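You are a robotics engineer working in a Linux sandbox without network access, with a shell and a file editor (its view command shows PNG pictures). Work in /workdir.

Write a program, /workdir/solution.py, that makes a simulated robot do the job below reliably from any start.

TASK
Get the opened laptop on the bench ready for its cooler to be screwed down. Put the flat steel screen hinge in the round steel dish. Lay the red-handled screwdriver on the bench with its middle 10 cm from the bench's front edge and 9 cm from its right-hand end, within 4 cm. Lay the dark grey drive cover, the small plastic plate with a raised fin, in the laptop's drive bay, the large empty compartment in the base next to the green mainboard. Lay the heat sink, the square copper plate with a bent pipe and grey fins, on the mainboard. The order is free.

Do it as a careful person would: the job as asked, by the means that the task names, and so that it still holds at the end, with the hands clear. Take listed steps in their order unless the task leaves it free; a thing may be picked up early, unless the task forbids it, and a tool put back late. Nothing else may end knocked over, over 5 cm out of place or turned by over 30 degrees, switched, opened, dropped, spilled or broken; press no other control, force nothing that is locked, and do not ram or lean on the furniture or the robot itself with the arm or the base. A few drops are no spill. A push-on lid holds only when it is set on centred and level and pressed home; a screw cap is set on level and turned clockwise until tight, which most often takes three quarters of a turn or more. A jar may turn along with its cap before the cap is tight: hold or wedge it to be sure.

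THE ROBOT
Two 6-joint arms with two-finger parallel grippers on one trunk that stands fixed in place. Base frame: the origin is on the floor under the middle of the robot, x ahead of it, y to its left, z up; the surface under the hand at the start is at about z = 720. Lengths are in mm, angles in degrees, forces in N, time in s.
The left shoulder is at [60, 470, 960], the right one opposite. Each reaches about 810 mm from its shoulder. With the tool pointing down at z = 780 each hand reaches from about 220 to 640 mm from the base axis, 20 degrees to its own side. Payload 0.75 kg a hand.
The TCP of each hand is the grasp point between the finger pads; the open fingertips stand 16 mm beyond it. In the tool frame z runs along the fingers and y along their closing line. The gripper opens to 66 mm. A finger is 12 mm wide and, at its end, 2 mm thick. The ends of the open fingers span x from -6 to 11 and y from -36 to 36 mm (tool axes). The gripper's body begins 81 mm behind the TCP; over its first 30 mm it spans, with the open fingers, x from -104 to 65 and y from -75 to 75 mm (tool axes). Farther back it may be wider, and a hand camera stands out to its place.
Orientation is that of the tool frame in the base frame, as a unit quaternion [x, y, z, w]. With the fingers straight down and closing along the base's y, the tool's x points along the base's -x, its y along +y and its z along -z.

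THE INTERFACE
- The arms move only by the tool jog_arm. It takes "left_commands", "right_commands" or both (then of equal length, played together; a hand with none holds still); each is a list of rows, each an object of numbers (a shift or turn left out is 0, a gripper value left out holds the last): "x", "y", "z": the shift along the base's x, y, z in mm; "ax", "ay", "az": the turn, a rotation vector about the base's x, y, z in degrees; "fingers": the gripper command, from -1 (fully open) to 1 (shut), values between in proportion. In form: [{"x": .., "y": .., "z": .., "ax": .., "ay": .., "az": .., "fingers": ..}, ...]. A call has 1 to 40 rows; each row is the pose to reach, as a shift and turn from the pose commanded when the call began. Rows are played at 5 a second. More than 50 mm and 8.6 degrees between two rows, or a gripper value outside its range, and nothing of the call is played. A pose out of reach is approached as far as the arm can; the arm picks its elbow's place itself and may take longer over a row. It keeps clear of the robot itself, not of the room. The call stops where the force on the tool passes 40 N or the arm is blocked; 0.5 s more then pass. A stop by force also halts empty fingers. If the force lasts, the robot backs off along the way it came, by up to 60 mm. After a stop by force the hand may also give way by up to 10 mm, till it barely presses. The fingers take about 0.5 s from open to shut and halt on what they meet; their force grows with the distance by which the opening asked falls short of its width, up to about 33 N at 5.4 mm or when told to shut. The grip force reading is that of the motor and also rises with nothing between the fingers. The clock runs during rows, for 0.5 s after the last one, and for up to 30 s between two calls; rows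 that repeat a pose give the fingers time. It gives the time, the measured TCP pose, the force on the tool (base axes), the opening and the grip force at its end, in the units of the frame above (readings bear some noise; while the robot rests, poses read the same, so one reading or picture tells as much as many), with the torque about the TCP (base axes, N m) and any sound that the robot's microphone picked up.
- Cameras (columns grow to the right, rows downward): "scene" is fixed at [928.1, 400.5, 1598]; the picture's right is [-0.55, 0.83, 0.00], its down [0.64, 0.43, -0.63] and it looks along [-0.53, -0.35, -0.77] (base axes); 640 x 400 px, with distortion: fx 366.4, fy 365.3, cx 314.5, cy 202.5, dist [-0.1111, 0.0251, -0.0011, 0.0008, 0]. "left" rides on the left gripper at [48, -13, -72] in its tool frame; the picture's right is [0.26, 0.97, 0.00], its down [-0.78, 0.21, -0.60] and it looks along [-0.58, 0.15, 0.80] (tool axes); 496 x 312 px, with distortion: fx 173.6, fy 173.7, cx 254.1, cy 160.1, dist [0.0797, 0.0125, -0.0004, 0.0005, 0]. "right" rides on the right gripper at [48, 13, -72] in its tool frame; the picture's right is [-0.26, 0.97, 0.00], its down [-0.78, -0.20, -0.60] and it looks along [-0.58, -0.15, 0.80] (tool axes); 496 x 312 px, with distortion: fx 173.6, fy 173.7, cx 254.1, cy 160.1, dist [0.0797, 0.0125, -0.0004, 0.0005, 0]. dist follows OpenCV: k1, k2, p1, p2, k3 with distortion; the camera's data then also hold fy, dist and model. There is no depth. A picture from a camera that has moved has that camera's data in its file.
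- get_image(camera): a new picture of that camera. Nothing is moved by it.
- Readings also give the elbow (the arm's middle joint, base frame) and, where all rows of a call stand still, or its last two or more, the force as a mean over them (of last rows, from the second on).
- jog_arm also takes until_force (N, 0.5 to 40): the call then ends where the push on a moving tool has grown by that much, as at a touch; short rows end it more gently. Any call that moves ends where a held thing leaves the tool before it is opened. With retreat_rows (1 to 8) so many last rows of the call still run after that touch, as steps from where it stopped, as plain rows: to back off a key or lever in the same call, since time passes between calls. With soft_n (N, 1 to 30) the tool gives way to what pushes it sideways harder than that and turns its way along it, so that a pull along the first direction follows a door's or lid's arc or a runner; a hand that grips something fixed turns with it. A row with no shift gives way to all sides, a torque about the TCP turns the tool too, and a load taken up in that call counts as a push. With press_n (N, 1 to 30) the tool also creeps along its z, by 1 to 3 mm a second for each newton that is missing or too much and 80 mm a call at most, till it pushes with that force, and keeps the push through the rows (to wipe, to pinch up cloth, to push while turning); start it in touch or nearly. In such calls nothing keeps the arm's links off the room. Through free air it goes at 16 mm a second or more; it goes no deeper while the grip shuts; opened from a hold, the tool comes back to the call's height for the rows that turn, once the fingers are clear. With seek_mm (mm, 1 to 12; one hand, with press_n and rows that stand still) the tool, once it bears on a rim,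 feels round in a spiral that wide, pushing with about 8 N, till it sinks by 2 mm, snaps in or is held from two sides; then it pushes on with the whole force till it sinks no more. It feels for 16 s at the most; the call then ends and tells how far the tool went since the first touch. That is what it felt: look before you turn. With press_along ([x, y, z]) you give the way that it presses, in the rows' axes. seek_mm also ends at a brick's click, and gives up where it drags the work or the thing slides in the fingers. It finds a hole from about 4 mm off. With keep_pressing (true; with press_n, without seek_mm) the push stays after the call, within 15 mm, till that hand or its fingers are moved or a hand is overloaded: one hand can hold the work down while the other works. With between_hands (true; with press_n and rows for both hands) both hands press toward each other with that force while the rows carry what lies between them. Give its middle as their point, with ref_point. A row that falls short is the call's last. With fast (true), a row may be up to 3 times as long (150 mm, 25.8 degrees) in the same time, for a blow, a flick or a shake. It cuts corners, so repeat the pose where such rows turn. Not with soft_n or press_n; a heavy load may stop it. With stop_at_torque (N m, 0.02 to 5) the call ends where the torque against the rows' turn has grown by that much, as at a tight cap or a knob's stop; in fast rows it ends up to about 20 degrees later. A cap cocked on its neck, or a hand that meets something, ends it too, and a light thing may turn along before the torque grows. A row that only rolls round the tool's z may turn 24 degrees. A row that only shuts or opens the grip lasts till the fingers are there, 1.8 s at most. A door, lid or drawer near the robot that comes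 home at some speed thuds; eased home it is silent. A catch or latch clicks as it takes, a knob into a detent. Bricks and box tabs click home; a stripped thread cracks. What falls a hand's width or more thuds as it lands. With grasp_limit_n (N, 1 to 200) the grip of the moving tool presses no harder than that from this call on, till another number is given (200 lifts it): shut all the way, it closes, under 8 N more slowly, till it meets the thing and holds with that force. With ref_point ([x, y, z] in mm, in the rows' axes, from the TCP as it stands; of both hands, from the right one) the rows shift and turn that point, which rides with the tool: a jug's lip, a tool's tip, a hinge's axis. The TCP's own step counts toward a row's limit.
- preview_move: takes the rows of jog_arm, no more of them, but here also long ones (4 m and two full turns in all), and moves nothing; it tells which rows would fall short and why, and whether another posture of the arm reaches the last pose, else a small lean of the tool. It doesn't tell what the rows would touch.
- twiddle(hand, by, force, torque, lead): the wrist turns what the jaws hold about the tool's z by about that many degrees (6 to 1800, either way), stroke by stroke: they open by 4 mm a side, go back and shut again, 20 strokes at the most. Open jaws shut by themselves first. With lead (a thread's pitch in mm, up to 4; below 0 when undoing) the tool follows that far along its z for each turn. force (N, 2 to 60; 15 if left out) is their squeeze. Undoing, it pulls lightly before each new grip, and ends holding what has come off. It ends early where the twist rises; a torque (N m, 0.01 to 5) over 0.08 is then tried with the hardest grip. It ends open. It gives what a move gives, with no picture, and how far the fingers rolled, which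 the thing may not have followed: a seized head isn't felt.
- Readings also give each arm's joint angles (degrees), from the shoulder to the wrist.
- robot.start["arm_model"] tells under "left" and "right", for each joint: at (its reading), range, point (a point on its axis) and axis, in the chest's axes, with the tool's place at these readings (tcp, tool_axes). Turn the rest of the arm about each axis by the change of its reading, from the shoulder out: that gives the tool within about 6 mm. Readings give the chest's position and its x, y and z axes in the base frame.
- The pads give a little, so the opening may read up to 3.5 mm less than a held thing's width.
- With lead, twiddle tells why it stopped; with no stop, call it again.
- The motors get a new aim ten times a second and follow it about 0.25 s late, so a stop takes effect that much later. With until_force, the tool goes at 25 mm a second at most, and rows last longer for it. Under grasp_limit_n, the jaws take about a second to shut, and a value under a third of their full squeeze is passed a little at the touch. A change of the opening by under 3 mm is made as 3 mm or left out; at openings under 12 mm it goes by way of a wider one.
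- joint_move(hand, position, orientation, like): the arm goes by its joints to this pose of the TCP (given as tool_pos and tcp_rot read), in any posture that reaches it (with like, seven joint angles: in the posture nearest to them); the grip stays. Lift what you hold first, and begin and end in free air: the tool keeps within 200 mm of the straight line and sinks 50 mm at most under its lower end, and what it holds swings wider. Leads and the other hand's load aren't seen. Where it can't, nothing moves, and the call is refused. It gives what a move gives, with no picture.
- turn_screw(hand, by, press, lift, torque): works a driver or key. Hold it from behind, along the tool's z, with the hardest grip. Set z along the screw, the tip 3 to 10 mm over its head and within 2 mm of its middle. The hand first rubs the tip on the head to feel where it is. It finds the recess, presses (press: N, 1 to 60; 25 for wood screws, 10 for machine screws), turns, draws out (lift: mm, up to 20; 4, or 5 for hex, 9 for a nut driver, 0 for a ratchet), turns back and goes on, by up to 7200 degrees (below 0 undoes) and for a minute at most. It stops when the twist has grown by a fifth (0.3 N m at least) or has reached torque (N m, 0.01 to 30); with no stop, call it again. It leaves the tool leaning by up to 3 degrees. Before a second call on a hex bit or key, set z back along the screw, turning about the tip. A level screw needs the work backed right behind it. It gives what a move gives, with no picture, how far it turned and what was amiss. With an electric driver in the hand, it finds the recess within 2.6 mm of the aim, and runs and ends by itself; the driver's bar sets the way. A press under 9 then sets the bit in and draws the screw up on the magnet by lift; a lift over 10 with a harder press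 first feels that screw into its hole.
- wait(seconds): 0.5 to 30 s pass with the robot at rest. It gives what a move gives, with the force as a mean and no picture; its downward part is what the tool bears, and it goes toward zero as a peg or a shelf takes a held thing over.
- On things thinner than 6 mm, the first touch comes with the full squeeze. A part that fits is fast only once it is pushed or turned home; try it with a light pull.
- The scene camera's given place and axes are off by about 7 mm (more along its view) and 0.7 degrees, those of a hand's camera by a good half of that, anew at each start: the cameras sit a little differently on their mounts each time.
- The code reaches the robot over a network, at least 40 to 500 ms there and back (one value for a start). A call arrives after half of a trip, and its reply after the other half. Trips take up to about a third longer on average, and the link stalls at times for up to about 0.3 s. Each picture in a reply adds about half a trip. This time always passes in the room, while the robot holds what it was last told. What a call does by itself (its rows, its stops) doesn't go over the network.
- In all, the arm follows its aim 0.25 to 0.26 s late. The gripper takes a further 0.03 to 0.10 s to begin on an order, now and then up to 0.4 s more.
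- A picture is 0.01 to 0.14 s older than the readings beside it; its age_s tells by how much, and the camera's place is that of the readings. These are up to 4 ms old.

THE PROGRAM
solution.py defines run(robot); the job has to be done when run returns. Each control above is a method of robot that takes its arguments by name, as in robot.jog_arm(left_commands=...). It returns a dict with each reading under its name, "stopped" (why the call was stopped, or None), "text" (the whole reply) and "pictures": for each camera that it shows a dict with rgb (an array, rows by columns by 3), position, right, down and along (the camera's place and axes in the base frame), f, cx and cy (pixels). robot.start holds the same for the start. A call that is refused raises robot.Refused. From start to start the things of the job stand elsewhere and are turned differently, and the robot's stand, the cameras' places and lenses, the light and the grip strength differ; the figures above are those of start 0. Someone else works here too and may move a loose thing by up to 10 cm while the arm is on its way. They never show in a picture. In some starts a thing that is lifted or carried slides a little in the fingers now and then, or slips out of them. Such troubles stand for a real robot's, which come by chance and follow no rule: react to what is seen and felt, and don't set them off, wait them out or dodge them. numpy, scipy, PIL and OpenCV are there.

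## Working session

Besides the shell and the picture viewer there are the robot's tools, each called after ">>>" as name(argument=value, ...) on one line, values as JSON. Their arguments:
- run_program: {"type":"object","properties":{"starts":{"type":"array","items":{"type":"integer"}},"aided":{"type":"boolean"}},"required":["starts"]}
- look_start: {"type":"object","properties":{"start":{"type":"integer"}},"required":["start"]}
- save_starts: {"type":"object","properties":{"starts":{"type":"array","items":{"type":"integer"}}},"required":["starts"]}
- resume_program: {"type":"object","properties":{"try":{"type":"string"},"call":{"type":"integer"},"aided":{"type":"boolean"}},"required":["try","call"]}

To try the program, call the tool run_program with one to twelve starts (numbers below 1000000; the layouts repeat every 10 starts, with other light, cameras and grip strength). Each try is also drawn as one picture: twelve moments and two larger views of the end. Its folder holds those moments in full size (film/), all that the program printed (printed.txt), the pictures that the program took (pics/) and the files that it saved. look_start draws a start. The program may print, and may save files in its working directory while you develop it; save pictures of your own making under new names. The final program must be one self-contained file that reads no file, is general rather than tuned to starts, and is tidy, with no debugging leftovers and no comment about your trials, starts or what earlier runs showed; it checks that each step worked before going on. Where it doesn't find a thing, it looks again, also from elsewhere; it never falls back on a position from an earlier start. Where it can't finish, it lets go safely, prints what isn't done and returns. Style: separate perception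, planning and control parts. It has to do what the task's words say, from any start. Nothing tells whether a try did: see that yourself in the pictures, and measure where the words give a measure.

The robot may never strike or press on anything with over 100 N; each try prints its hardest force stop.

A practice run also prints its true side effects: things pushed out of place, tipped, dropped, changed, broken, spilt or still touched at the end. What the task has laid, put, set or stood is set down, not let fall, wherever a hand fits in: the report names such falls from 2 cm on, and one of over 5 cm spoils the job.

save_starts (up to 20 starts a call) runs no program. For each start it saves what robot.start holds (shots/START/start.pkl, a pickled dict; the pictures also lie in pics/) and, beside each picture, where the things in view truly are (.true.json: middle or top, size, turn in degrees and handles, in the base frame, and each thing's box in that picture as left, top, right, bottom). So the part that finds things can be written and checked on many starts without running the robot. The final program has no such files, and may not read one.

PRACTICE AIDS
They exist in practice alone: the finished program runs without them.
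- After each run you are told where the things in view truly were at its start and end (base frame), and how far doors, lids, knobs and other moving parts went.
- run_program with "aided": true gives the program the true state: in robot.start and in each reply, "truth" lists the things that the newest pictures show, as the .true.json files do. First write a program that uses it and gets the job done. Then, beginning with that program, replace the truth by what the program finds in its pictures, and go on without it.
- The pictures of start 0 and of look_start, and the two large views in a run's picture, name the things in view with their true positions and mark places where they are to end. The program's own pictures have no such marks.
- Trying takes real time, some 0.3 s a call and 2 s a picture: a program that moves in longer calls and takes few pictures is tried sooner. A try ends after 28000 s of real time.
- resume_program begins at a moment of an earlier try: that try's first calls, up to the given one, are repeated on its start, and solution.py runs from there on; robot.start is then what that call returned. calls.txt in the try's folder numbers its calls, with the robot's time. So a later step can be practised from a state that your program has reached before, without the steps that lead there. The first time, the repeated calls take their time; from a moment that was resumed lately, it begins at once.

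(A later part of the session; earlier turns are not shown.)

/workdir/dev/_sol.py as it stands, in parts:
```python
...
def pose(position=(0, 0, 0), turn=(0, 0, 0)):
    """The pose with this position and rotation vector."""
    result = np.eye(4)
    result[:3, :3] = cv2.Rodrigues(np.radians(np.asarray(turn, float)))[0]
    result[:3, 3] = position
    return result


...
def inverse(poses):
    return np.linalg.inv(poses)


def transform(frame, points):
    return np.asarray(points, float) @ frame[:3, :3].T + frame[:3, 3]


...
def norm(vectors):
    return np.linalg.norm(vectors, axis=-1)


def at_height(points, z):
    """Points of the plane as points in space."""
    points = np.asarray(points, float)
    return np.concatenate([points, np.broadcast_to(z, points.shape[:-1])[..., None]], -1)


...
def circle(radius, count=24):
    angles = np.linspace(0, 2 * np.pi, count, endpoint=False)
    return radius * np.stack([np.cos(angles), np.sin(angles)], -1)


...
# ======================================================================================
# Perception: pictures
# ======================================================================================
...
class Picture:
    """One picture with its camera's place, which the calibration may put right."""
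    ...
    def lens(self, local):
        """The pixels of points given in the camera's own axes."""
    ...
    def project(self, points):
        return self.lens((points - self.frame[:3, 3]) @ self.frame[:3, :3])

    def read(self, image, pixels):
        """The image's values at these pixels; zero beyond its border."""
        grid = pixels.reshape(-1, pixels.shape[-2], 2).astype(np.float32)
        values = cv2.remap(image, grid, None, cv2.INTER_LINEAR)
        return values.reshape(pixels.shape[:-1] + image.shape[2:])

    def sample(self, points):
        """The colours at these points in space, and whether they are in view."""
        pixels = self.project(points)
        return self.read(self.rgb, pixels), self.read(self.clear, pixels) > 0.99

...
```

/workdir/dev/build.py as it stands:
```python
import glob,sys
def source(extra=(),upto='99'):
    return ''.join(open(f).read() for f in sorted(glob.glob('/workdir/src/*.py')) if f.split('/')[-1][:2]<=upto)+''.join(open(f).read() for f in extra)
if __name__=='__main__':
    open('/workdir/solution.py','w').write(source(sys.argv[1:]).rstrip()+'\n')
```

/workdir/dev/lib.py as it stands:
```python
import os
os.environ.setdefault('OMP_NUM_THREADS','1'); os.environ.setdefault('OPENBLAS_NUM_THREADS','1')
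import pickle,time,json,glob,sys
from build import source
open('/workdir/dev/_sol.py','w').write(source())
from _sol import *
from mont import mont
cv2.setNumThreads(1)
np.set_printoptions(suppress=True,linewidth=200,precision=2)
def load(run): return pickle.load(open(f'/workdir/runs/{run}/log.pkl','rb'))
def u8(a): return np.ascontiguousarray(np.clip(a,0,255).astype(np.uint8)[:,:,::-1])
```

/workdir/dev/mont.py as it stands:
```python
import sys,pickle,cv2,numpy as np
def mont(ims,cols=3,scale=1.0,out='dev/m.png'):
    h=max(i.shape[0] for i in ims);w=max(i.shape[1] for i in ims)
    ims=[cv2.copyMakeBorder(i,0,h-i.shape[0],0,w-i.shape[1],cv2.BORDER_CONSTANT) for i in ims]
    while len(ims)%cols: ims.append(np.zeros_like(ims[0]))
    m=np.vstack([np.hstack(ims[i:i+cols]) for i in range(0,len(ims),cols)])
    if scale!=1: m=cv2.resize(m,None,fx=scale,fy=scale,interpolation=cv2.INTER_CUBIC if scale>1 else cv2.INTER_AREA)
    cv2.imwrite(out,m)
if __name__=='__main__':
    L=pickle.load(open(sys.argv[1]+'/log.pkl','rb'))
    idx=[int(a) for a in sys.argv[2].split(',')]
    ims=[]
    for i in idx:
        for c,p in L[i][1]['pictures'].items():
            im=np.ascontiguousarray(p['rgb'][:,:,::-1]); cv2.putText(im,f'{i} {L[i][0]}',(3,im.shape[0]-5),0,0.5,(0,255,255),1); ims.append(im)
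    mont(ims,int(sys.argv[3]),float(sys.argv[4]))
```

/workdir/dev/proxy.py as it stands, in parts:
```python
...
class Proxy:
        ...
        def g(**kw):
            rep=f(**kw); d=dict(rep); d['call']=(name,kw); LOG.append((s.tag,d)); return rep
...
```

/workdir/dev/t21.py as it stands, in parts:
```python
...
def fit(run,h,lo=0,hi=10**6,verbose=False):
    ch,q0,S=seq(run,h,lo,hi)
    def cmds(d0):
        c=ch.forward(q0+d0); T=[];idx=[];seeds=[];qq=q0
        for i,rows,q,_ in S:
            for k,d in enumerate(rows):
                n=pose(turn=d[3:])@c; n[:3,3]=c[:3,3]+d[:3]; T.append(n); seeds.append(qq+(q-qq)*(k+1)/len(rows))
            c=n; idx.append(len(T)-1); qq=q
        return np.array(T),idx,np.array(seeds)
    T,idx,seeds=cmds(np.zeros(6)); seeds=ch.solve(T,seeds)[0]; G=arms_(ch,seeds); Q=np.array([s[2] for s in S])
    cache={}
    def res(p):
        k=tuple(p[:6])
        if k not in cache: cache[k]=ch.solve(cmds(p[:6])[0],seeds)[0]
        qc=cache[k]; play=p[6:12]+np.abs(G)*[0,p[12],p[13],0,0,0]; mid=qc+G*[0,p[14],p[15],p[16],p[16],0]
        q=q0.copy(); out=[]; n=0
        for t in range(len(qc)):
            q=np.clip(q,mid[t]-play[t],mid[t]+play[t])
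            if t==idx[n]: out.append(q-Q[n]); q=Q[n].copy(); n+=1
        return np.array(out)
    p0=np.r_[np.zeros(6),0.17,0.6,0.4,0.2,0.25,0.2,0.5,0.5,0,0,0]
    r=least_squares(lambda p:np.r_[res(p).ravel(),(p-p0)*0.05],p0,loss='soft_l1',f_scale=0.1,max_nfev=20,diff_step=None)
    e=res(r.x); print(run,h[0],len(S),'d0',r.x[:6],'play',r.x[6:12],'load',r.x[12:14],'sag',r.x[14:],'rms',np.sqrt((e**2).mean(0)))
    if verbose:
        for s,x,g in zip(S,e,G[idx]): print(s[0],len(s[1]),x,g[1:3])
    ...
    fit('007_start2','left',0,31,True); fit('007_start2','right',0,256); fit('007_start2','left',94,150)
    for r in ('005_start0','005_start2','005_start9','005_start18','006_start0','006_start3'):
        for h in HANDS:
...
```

```bash
cd /workdir/dev; python3 - <<'E'
s=open('t21.py').read()
s=s.replace("r=least_squares(lambda p:np.r_[res(p).ravel(),(p-p0)*0.05],p0,loss='soft_l1',f_scale=0.1,max_nfev=20,diff_step=None)",
"f=lambda p:np.r_[res(p).ravel(),(p-p0)*0.1]\n    r=least_squares(f,p0,jac=lambda p:np.array([(f(p+d)-f(p-d))/0.1 for d in 0.05*np.eye(len(p))]).T,loss='soft_l1',f_scale=0.1,max_nfev=20)")
s=s[:s.index("    for r in ('005")]
open('t21.py','w').write(s)
E
time python3 t21.py
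```

```text
007_start2 l 22 d0 [-0.04 -0.76 -0.29  0.03 -0.11  0.  ] play [0.14 0.45 0.7  0.17 0.29 0.22] load [ 0.88 -0.47] sag [1.48 1.17 0.5 ] rms [0.06 0.08 0.19 0.14 0.18 0.23]
2 6 [-0.06 -0.11  0.07 -0.01 -0.18 -0.12] [0.87 0.44]
3 1 [ 0.01 -0.05  0.25 -0.04 -0.24  0.06] [0.86 0.45]
4 1 [-0.02  0.02 -0.38 -0.29  0.14  0.09] [0.86 0.44]
6 8 [ 0.03 -0.03  0.07  0.06 -0.07  0.01] [0.82 0.4 ]
7 1 [-0.07  0.01 -0.07  0.18  0.22 -0.24] [0.82 0.4 ]
8 1 [-0.04 -0.05 -0.08 -0.12 -0.   -0.06] [0.83 0.4 ]
10 16 [ 0.01 -0.02 -0.07 -0.05  0.09 -0.23] [0.89 0.41]
11 1 [-0.    0.05  0.06 -0.01 -0.11  0.02] [0.88 0.41]
12 1 [ 0.03 -0.2   0.23 -0.21 -0.08  0.15] [0.87 0.41]
14 8 [-0.12 -0.03 -0.02  0.13  0.01 -0.26] [0.77 0.41]
15 1 [ 0.06  0.08 -0.23 -0.01  0.35  0.36] [0.77 0.41]
16 1 [ 0.09  0.03  0.14  0.02 -0.03 -0.04] [0.78 0.41]
18 8 [ 0.06  0.03 -0.21 -0.24  0.21  0.01] [0.9  0.41]
19 1 [ 0.06  0.07 -0.33 -0.08  0.08  0.17] [0.9  0.41]
21 14 [ 0.04  0.13  0.39 -0.04 -0.28  0.35] [0.87 0.41]
22 1 [-0.1  -0.01 -0.01  0.16  0.14 -0.33] [0.86 0.41]
23 1 [ 0.07 -0.06  0.16 -0.25  0.28  0.1 ] [0.86 0.41]
25 12 [ 0.04  0.05 -0.2  -0.08  0.31 -0.47] [0.86 0.41]
26 12 [-0.03 -0.17  0.25  0.11 -0.32 -0.23] [0.83 0.41]
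27 1 [-0.05  0.04 -0.03 -0.06 -0.11  0.27] [0.82 0.41]
28 1 [-0.04 -0.02  0.01  0.21  0.01 -0.04] [0.83 0.4 ]
30 12 [ 0.06  0.1  -0.04 -0.15  0.03  0.46] [0.85 0.44]
007_start2 r 61 d0 [-0.01 -1.05 -0.25  0.02  0.07  0.02] play [0.2  0.79 0.57 0.17 0.33 0.29] load [ 0.43 -0.36] sag [1.84 0.45 3.54] rms [0.06 0.12 0.24 0.22 0.26 0.22]
007_start2 l 42 d0 [ 0.07  0.02 -1.   -0.01 -0.15 -0.12] play [0.18 0.2  0.18 0.16 0.22 0.26] load [1.25 0.99] sag [1.6  1.32 5.62] rms [0.08 0.1  0.17 0.3  0.2  0.39]
real	0m12.787s
user	0m12.538s
sys	0m0.245s
```

```bash
cd /workdir/dev; cat > t22.py <<'E'
from lib import *
L=load('007_start2'); errors,lap,mounts=L[0][1]['cal']
def mount(h,e): return pose(e[6:9])@mounts[h]@pose(turn=e[9:])
ims=[]
for h,ids in (('right',(344,349,354,359)),('left',(155,160,165,170))):
    for i in ids:
        r=L[i][1]; p=Picture(r['pictures'][h]); p.frame=mount(h,errors[h]); w=r['opening']
        im=cv2.resize(u8(p.rgb),None,fx=4,fy=4,interpolation=cv2.INTER_CUBIC)
        for s in (-1,1):
            for x in (-6,6):
                for dy in (0,2):
                    u=(p.project(np.array([x,s*(w/2+dy),16.]))+0.5)*4-0.5; cv2.circle(im,tuple(u.round().astype(int)),2,(0,0,255),-1)
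        ims.append(im[340:660,640:1400]); print(w)
mont(ims,2,1,'m.png')
# inner face of far finger
h='right'; r=L[344][1]; p=Picture(r['pictures'][h]); p.frame=mount(h,errors[h])
xs=np.arange(60,-60,-0.2); zs=np.arange(-70,25,0.2); X,Z=np.meshgrid(xs,zs)
a,_=p.sample(np.stack([X,0*X-33,Z],-1)); a=u8(255*(a/255)**0.5)
for x in range(-60,61,10): cv2.line(a,(int((60-x)*5),0),(int((60-x)*5),8),(0,0,255)); cv2.putText(a,str(x),(int((60-x)*5),20),0,0.35,(0,0,255))
for z in range(-70,25,10): cv2.putText(a,str(z),(0,int((z+70)*5)),0,0.35,(0,0,255))
cv2.imwrite('m0.png',a)
E
python3 t22.py
```

```text
66.0
44.0
22.0
0.0
66.0
44.0
22.0
0.0
```

View /workdir/dev/m.png

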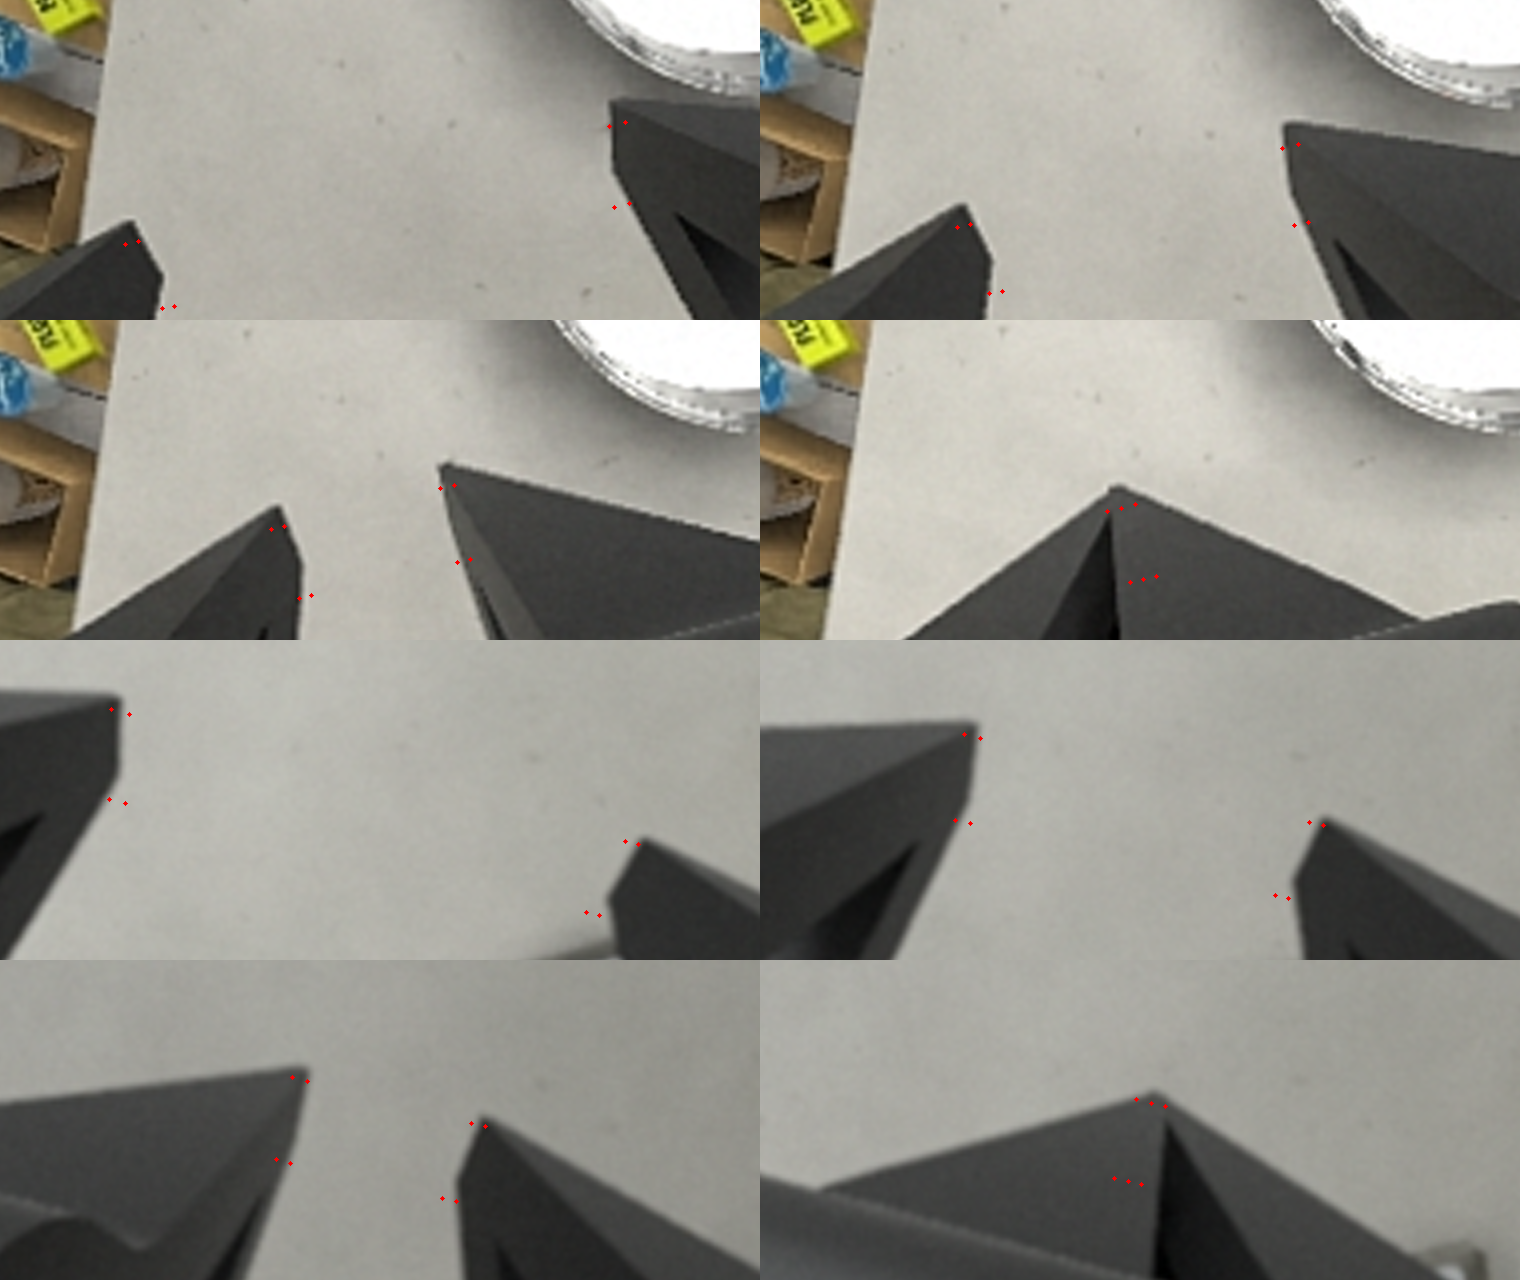

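View /workdir/dev/m0.png

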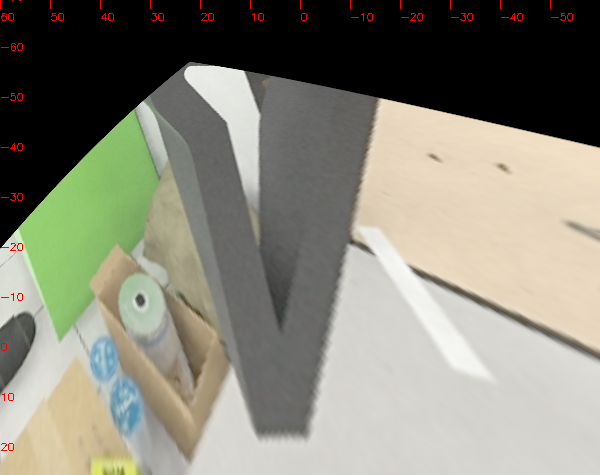

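```bash
cd /workdir/dev; cat > t23.py <<'E'
from lib import *
L=load('007_start2'); errors,lap,mounts=L[0][1]['cal']
def mount(h,e): return pose(e[6:9])@mounts[h]@pose(turn=e[9:])
views=[]
for h,ids in (('right',(344,346,349,351,354,356,359,361)),('left',(155,157,160,162,165,167,170,172))):
    for i in ids:
        r=L[i][1]; p=Picture(r['pictures'][h],h,None,r['opening']); views.append(p)
ims=[]
for k in range(0,16,2):
    a,b=views[k].rgb,views[k+1].rgb
    m=(np.maximum(a.max(2),b.max(2))<105).astype(np.uint8); views[k].mask=m
def finger(P):
    t,w,a,b,c,z1,d=P[:7]
    tip=[(2.5+s*w,y,16) for s in(-1,1) for y in (0,t)]
    h=16-z1
    mid=[(2.5-w-a*h,0,z1),(2.5+w+b*h,0,z1),(2.5+w+d*h,t+c*h,z1),(2.5-w-d*h,t+c*h,z1)]
    return np.array(tip+mid)
def sil(p,pts,s,M):
    p.frame=M; q=pts*[1,s,1]+[0,s*p.opening/2,0]; u=p.project(q); return u
# edge based residuals near the tips
def edges(p,pts,s):
    q=pts*[1,s,1]+[0,s*p.opening/2,0]; loc=transform(inverse(p.frame),q); n=loc[:,:2]/loc[:,2:]
    hull=cv2.convexHull(n.astype(np.float32),returnPoints=False)[:,0]
    out=[]
    for i,j in zip(hull,np.roll(hull,-1)):
        if i>=4 and j>=4: continue
        n_=12 if (i>=4 or j>=4) else (3 if abs(pts[i,0]-pts[j,0])>1 else 0)
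        for f in (np.arange(n_)+1)/(n_+1): out.append((i,j,f))
    return out
P0=np.array([1,5,.23,.23,.3,-20,.23]); x=np.r_[P0,0,0,0,0,0,0]
def setm(x):
    for p in views: p.frame=pose(x[7:10] if p.hand=='left' else x[10:13])@mount(p.hand,errors[p.hand])
def pix(p,pts,s,E):
    q=pts*[1,s,1]+[0,s*p.opening/2,0]; i,j,f=np.array(E).T; i=i.astype(int); j=j.astype(int)
    a=p.project(q[i]+(q[j]-q[i])*f[:,None]); b=p.project(q[i]+(q[j]-q[i])*(f[:,None]+0.01)); t=(b-a)/norm(b-a)[:,None]
    return a,np.c_[t[:,1],-t[:,0]]
for reach in (8,5,3,2):
    setm(x); obs=[]
    for p in views:
        if p.opening<10: continue
        for s in (-1,1):
            E=edges(p,finger(x),s); a,n=pix(p,finger(x),s,E); d=np.arange(-reach-1,reach+1.01,0.25)
            prof=p.read(p.rgb.mean(2),a[:,None]+n[:,None]*d[:,None]); g=prof[:,8:]-prof[:,:-8]; dd=d[4:-4]
            w=np.maximum(g-0.6*g.max(1,keepdims=True),0); off=(w*dd).sum(1)/(w.sum(1)+1e-9); ok=g.max(1)>30
            obs.append((p,s,E,a+n*off[:,None],n,ok))
    def res(x):
        setm(x); return np.concatenate([(((pix(p,finger(x),s,E)[0]-m)*n).sum(1))[ok] for p,s,E,m,n,ok in obs]+[(x[5:6]+20)*10,(x[:7]-P0)*0.1])
    r=least_squares(res,x,loss='soft_l1',f_scale=0.3); x=r.x; print(x.round(3),np.median(np.abs(r.fun)),len(r.fun))
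setm(x)
for p in views[::2]:
    im=cv2.resize(u8(p.rgb),None,fx=1.5,fy=1.5); xx=x.copy(); xx[5]=-60
    for s in (-1,1):
        q=finger(xx)*[1,s,1]+[0,s*p.opening/2,0]
        for i,j in ((0,2),(0,4),(2,5),(3,6),(1,7)):
            u=p.project(np.linspace(q[i],q[j],20)); cv2.polylines(im,[((u+.5)*1.5*16).astype(np.int32)],False,(0,0,255),1,shift=4)
    ims.append(im[120:])
mont(ims,2,1,'m.png')
for h,k in (('left',7),('right',10)): print(h,errors[h][6:9]+x[k:k+3])
E
python3 t23.py
```

```text
[  1.79   4.92   0.17   0.01   0.37 -20.     0.22  -1.44   0.5    4.    -1.57  -0.54  -0.18] 0.35214788972940236 635
[  1.76   5.02   0.16  -0.61   0.43 -20.     0.2   -1.52   0.54   4.24  -1.5   -0.51  -0.23] 0.3629512266588866 640
[  2.09   4.48   2.75  -0.49   0.43 -20.     0.2   -1.98   0.56   4.33  -1.83  -0.41  -0.47] 0.29429704397971623 559
[  2.31   4.95   3.1   -2.76   0.43 -20.     0.2   -1.49   0.54   4.47  -1.15  -0.26  -0.8 ] 0.18027298706357756 386
left [-8.67  2.74  8.79]
right [-1.63  0.38  1.08]
```

View /workdir/dev/m.png

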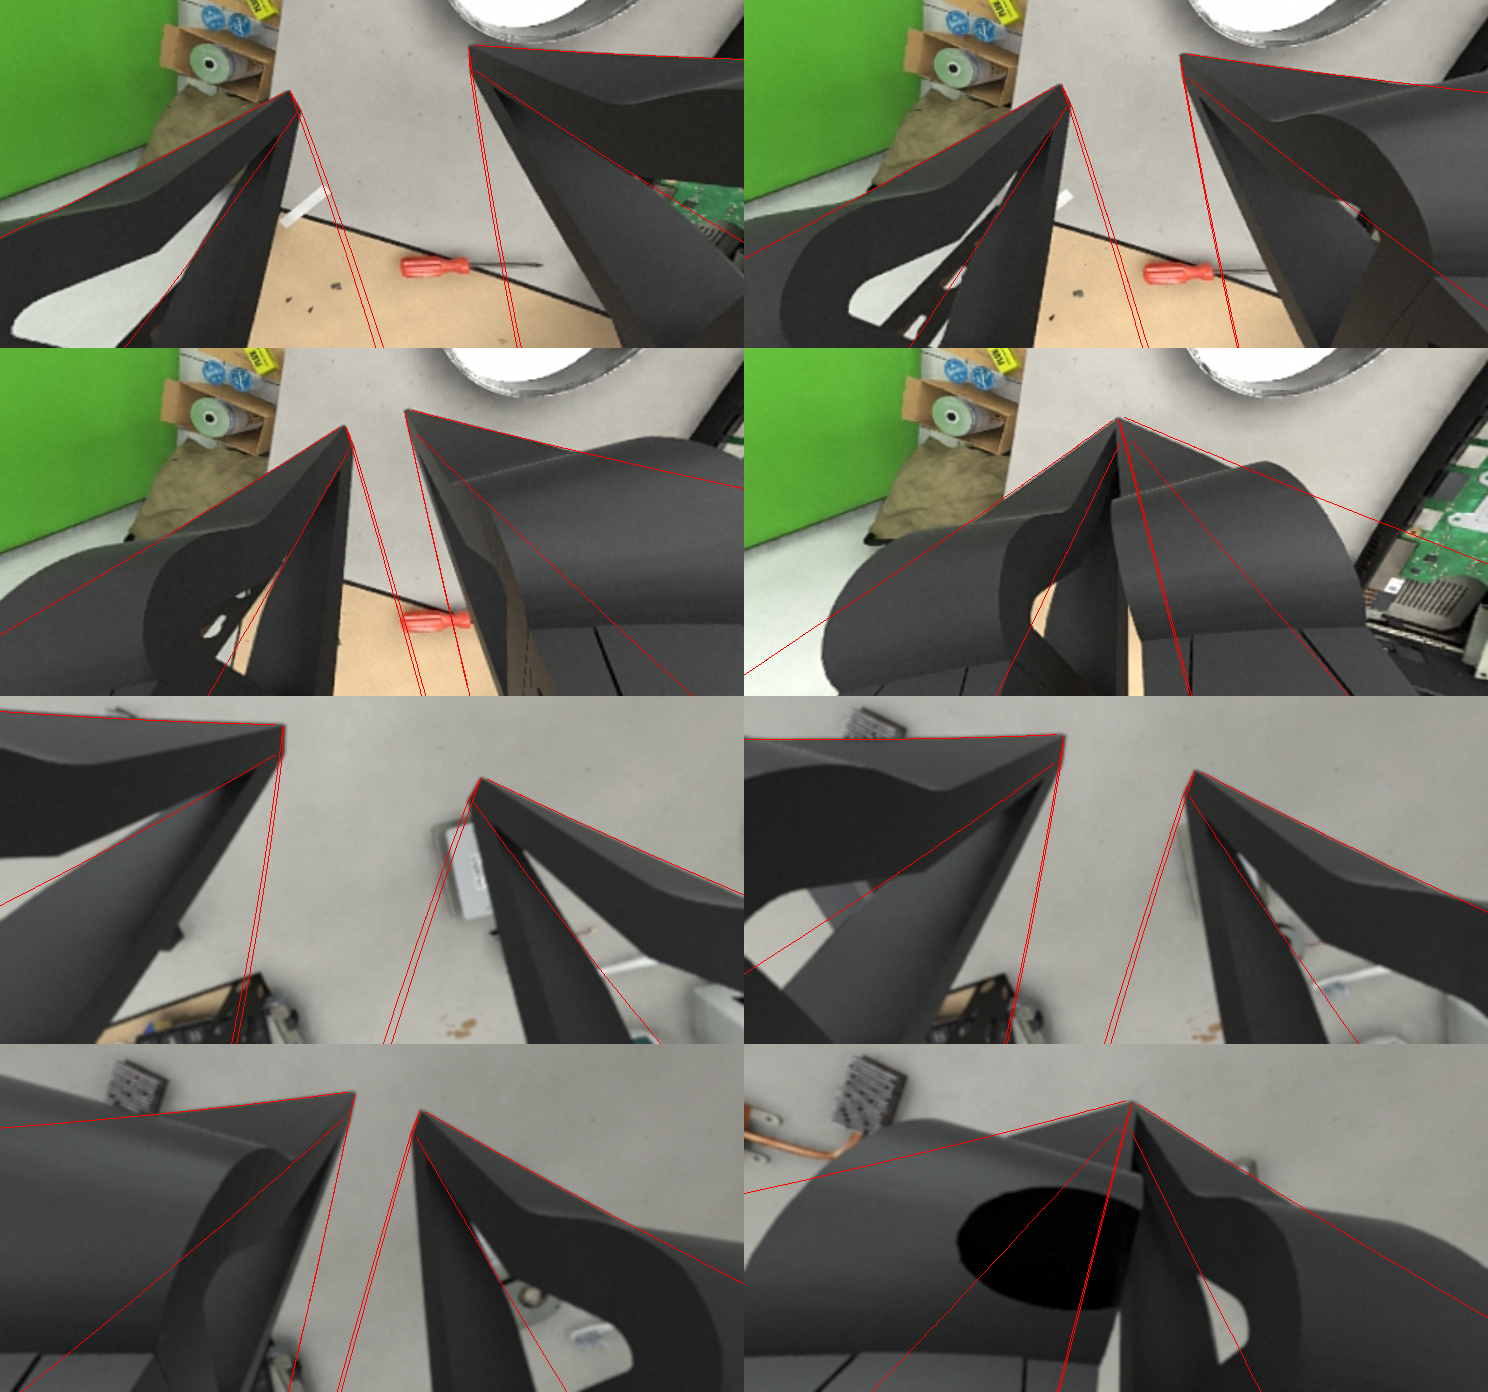

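```bash
cd /workdir/dev; python3 - <<'E'
s=open('t23.py').read()
s=s.replace("(x[:7]-P0)*0.1]","(x[:7]-P0)*[.1,.1,3,100,1,1,3]]").replace("P0=np.array([1,5,.23,.23,.3,-20,.23])","P0=np.array([1.8,5,.2,.23,.4,-20,.2])")
s=s.replace("mont(ims,2,1,'m.png')","mont(ims[::2]+ims[3::4],2,1,'m.png')")
open('t23.py','w').write(s)
E
python3 t23.py
```

```text
[  1.9    4.96   0.17   0.22   0.42 -20.     0.2   -1.43   0.51   4.05  -1.61  -0.66   0.11] 0.3810829745976439 638
[  1.85   5.02   0.16   0.23   0.43 -20.     0.2   -1.48   0.55   4.21  -1.54  -0.6   -0.02] 0.3631579236401553 638
[  1.9    5.     0.16   0.23   0.43 -20.     0.2   -1.47   0.54   4.2   -1.52  -0.6   -0.04] 0.3454691404548337 635
[  1.97   4.98   0.16   0.23   0.43 -20.     0.2   -1.46   0.53   4.19  -1.49  -0.58  -0.07] 0.335034344942192 628
left [-8.65  2.73  8.5 ]
right [-1.97  0.05  1.81]
```

View /workdir/dev/m.png

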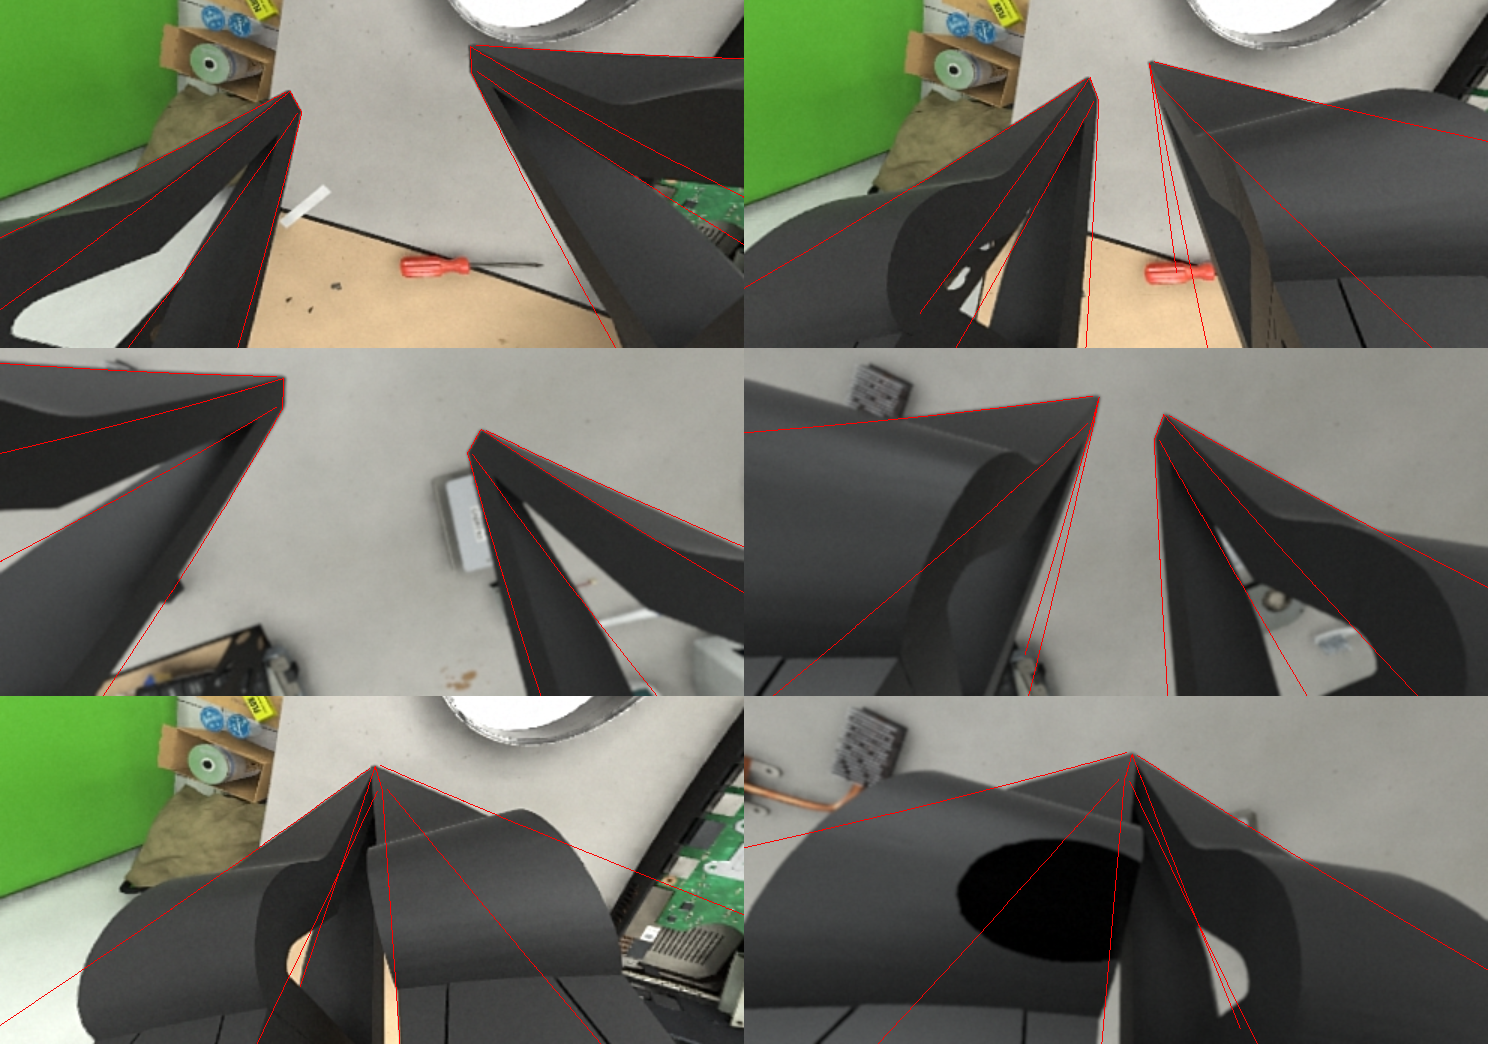

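```bash
cd /workdir/dev; python3 - <<'E'
s=open('t23.py').read()
s=s.replace("mid=[(2.5-w-a*h,0,z1),(2.5+w+b*h,0,z1)","e=P[13] if len(P)>13 else 0\n    mid=[(2.5-w-a*h,e*h,z1),(2.5+w+b*h,e*h,z1)").replace("x=np.r_[P0,0,0,0,0,0,0]","x=np.r_[P0,0,0,0,0,0,0,0.03]")
s=s[:s.index("for p in views[::2]:")]+'''
for h,k in (('left',7),('right',10)): print(h,errors[h][6:9]+x[k:k+3])
xx=x.copy(); xx[5]=-58; W=finger(xx); print(W)
def draw(p,bodies):
    m=np.zeros(p.rgb.shape[:2],np.uint8)
    for B in bodies:
        for s in (-1,1):
            q=B*[1,s,1]+[0,s*p.opening/2,0]; loc=transform(inverse(p.frame),q); loc[:,2]=np.maximum(loc[:,2],1); n=(loc[:,:2]/loc[:,2:]).astype(np.float32)
            hull=cv2.convexHull(n)[:,0]; pts=np.linspace(hull,np.roll(hull,-1,0),30).transpose(1,0,2).reshape(-1,2)
            u=p.lens(at_height(pts,1.)*10); cv2.fillPoly(m,[(u*16).astype(np.int32)],1,shift=4)
    return m
def bulge(v):
    c=circle(abs(v[2]),10)+v[:2]
    return np.array([(a,y,b) for a,b in c for y in v[3:5]])
from scipy.optimize import minimize
V=views[::2]
def loss(v):
    t=0
    for p in V:
        m=draw(p,[W,bulge(v)])[100:235]; k=p.mask[100:235]; t+=3*((k>0)&(m==0)).sum()+((k==0)&(m>0)).sum()
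    return t
v=np.array([22,-52,13,3,45.]); r=minimize(loss,v,method='Nelder-Mead',options=dict(initial_simplex=np.vstack([v,v+4*np.eye(5)]),maxfev=400)); print(r.x,r.fun)
for p in V:
    im=u8(p.rgb); cs,_=cv2.findContours(draw(p,[W,bulge(r.x)]),cv2.RETR_LIST,cv2.CHAIN_APPROX_NONE); cv2.drawContours(im,cs,-1,(0,0,255),1); ims.append(im[80:])
mont(ims,2,1,'m.png')
'''
open('t23.py','w').write(s)
E
python3 t23.py
```

```text
[  2.64   4.79   0.34   0.23   0.42 -20.     0.2   -1.23   0.1    3.6   -1.15  -0.28  -0.81   0.09] 0.14189136455570683 644
[  2.68   4.81   0.36   0.23   0.43 -20.     0.2   -1.25   0.14   3.63  -1.15  -0.25  -0.78   0.1 ] 0.132968781728742 642
[  2.68   4.81   0.36   0.23   0.43 -20.     0.2   -1.24   0.14   3.61  -1.15  -0.25  -0.77   0.1 ] 0.13878879457042587 637
[  2.67   4.81   0.36   0.23   0.43 -20.     0.2   -1.24   0.14   3.6   -1.15  -0.25  -0.77   0.1 ] 0.1341839032931889 637
left [-8.42  2.34  7.92]
right [-1.63  0.39  1.12]
[[ -2.31   0.    16.  ]
 [ -2.31   2.67  16.  ]
 [  7.31   0.    16.  ]
 [  7.31   2.67  16.  ]
 [-29.26   7.48 -58.  ]
 [ 24.33   7.48 -58.  ]
 [ 22.26  34.79 -58.  ]
 [-17.26  34.79 -58.  ]]
[ 21.91 -51.41   6.71   6.59  47.8 ] 34688.0
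```

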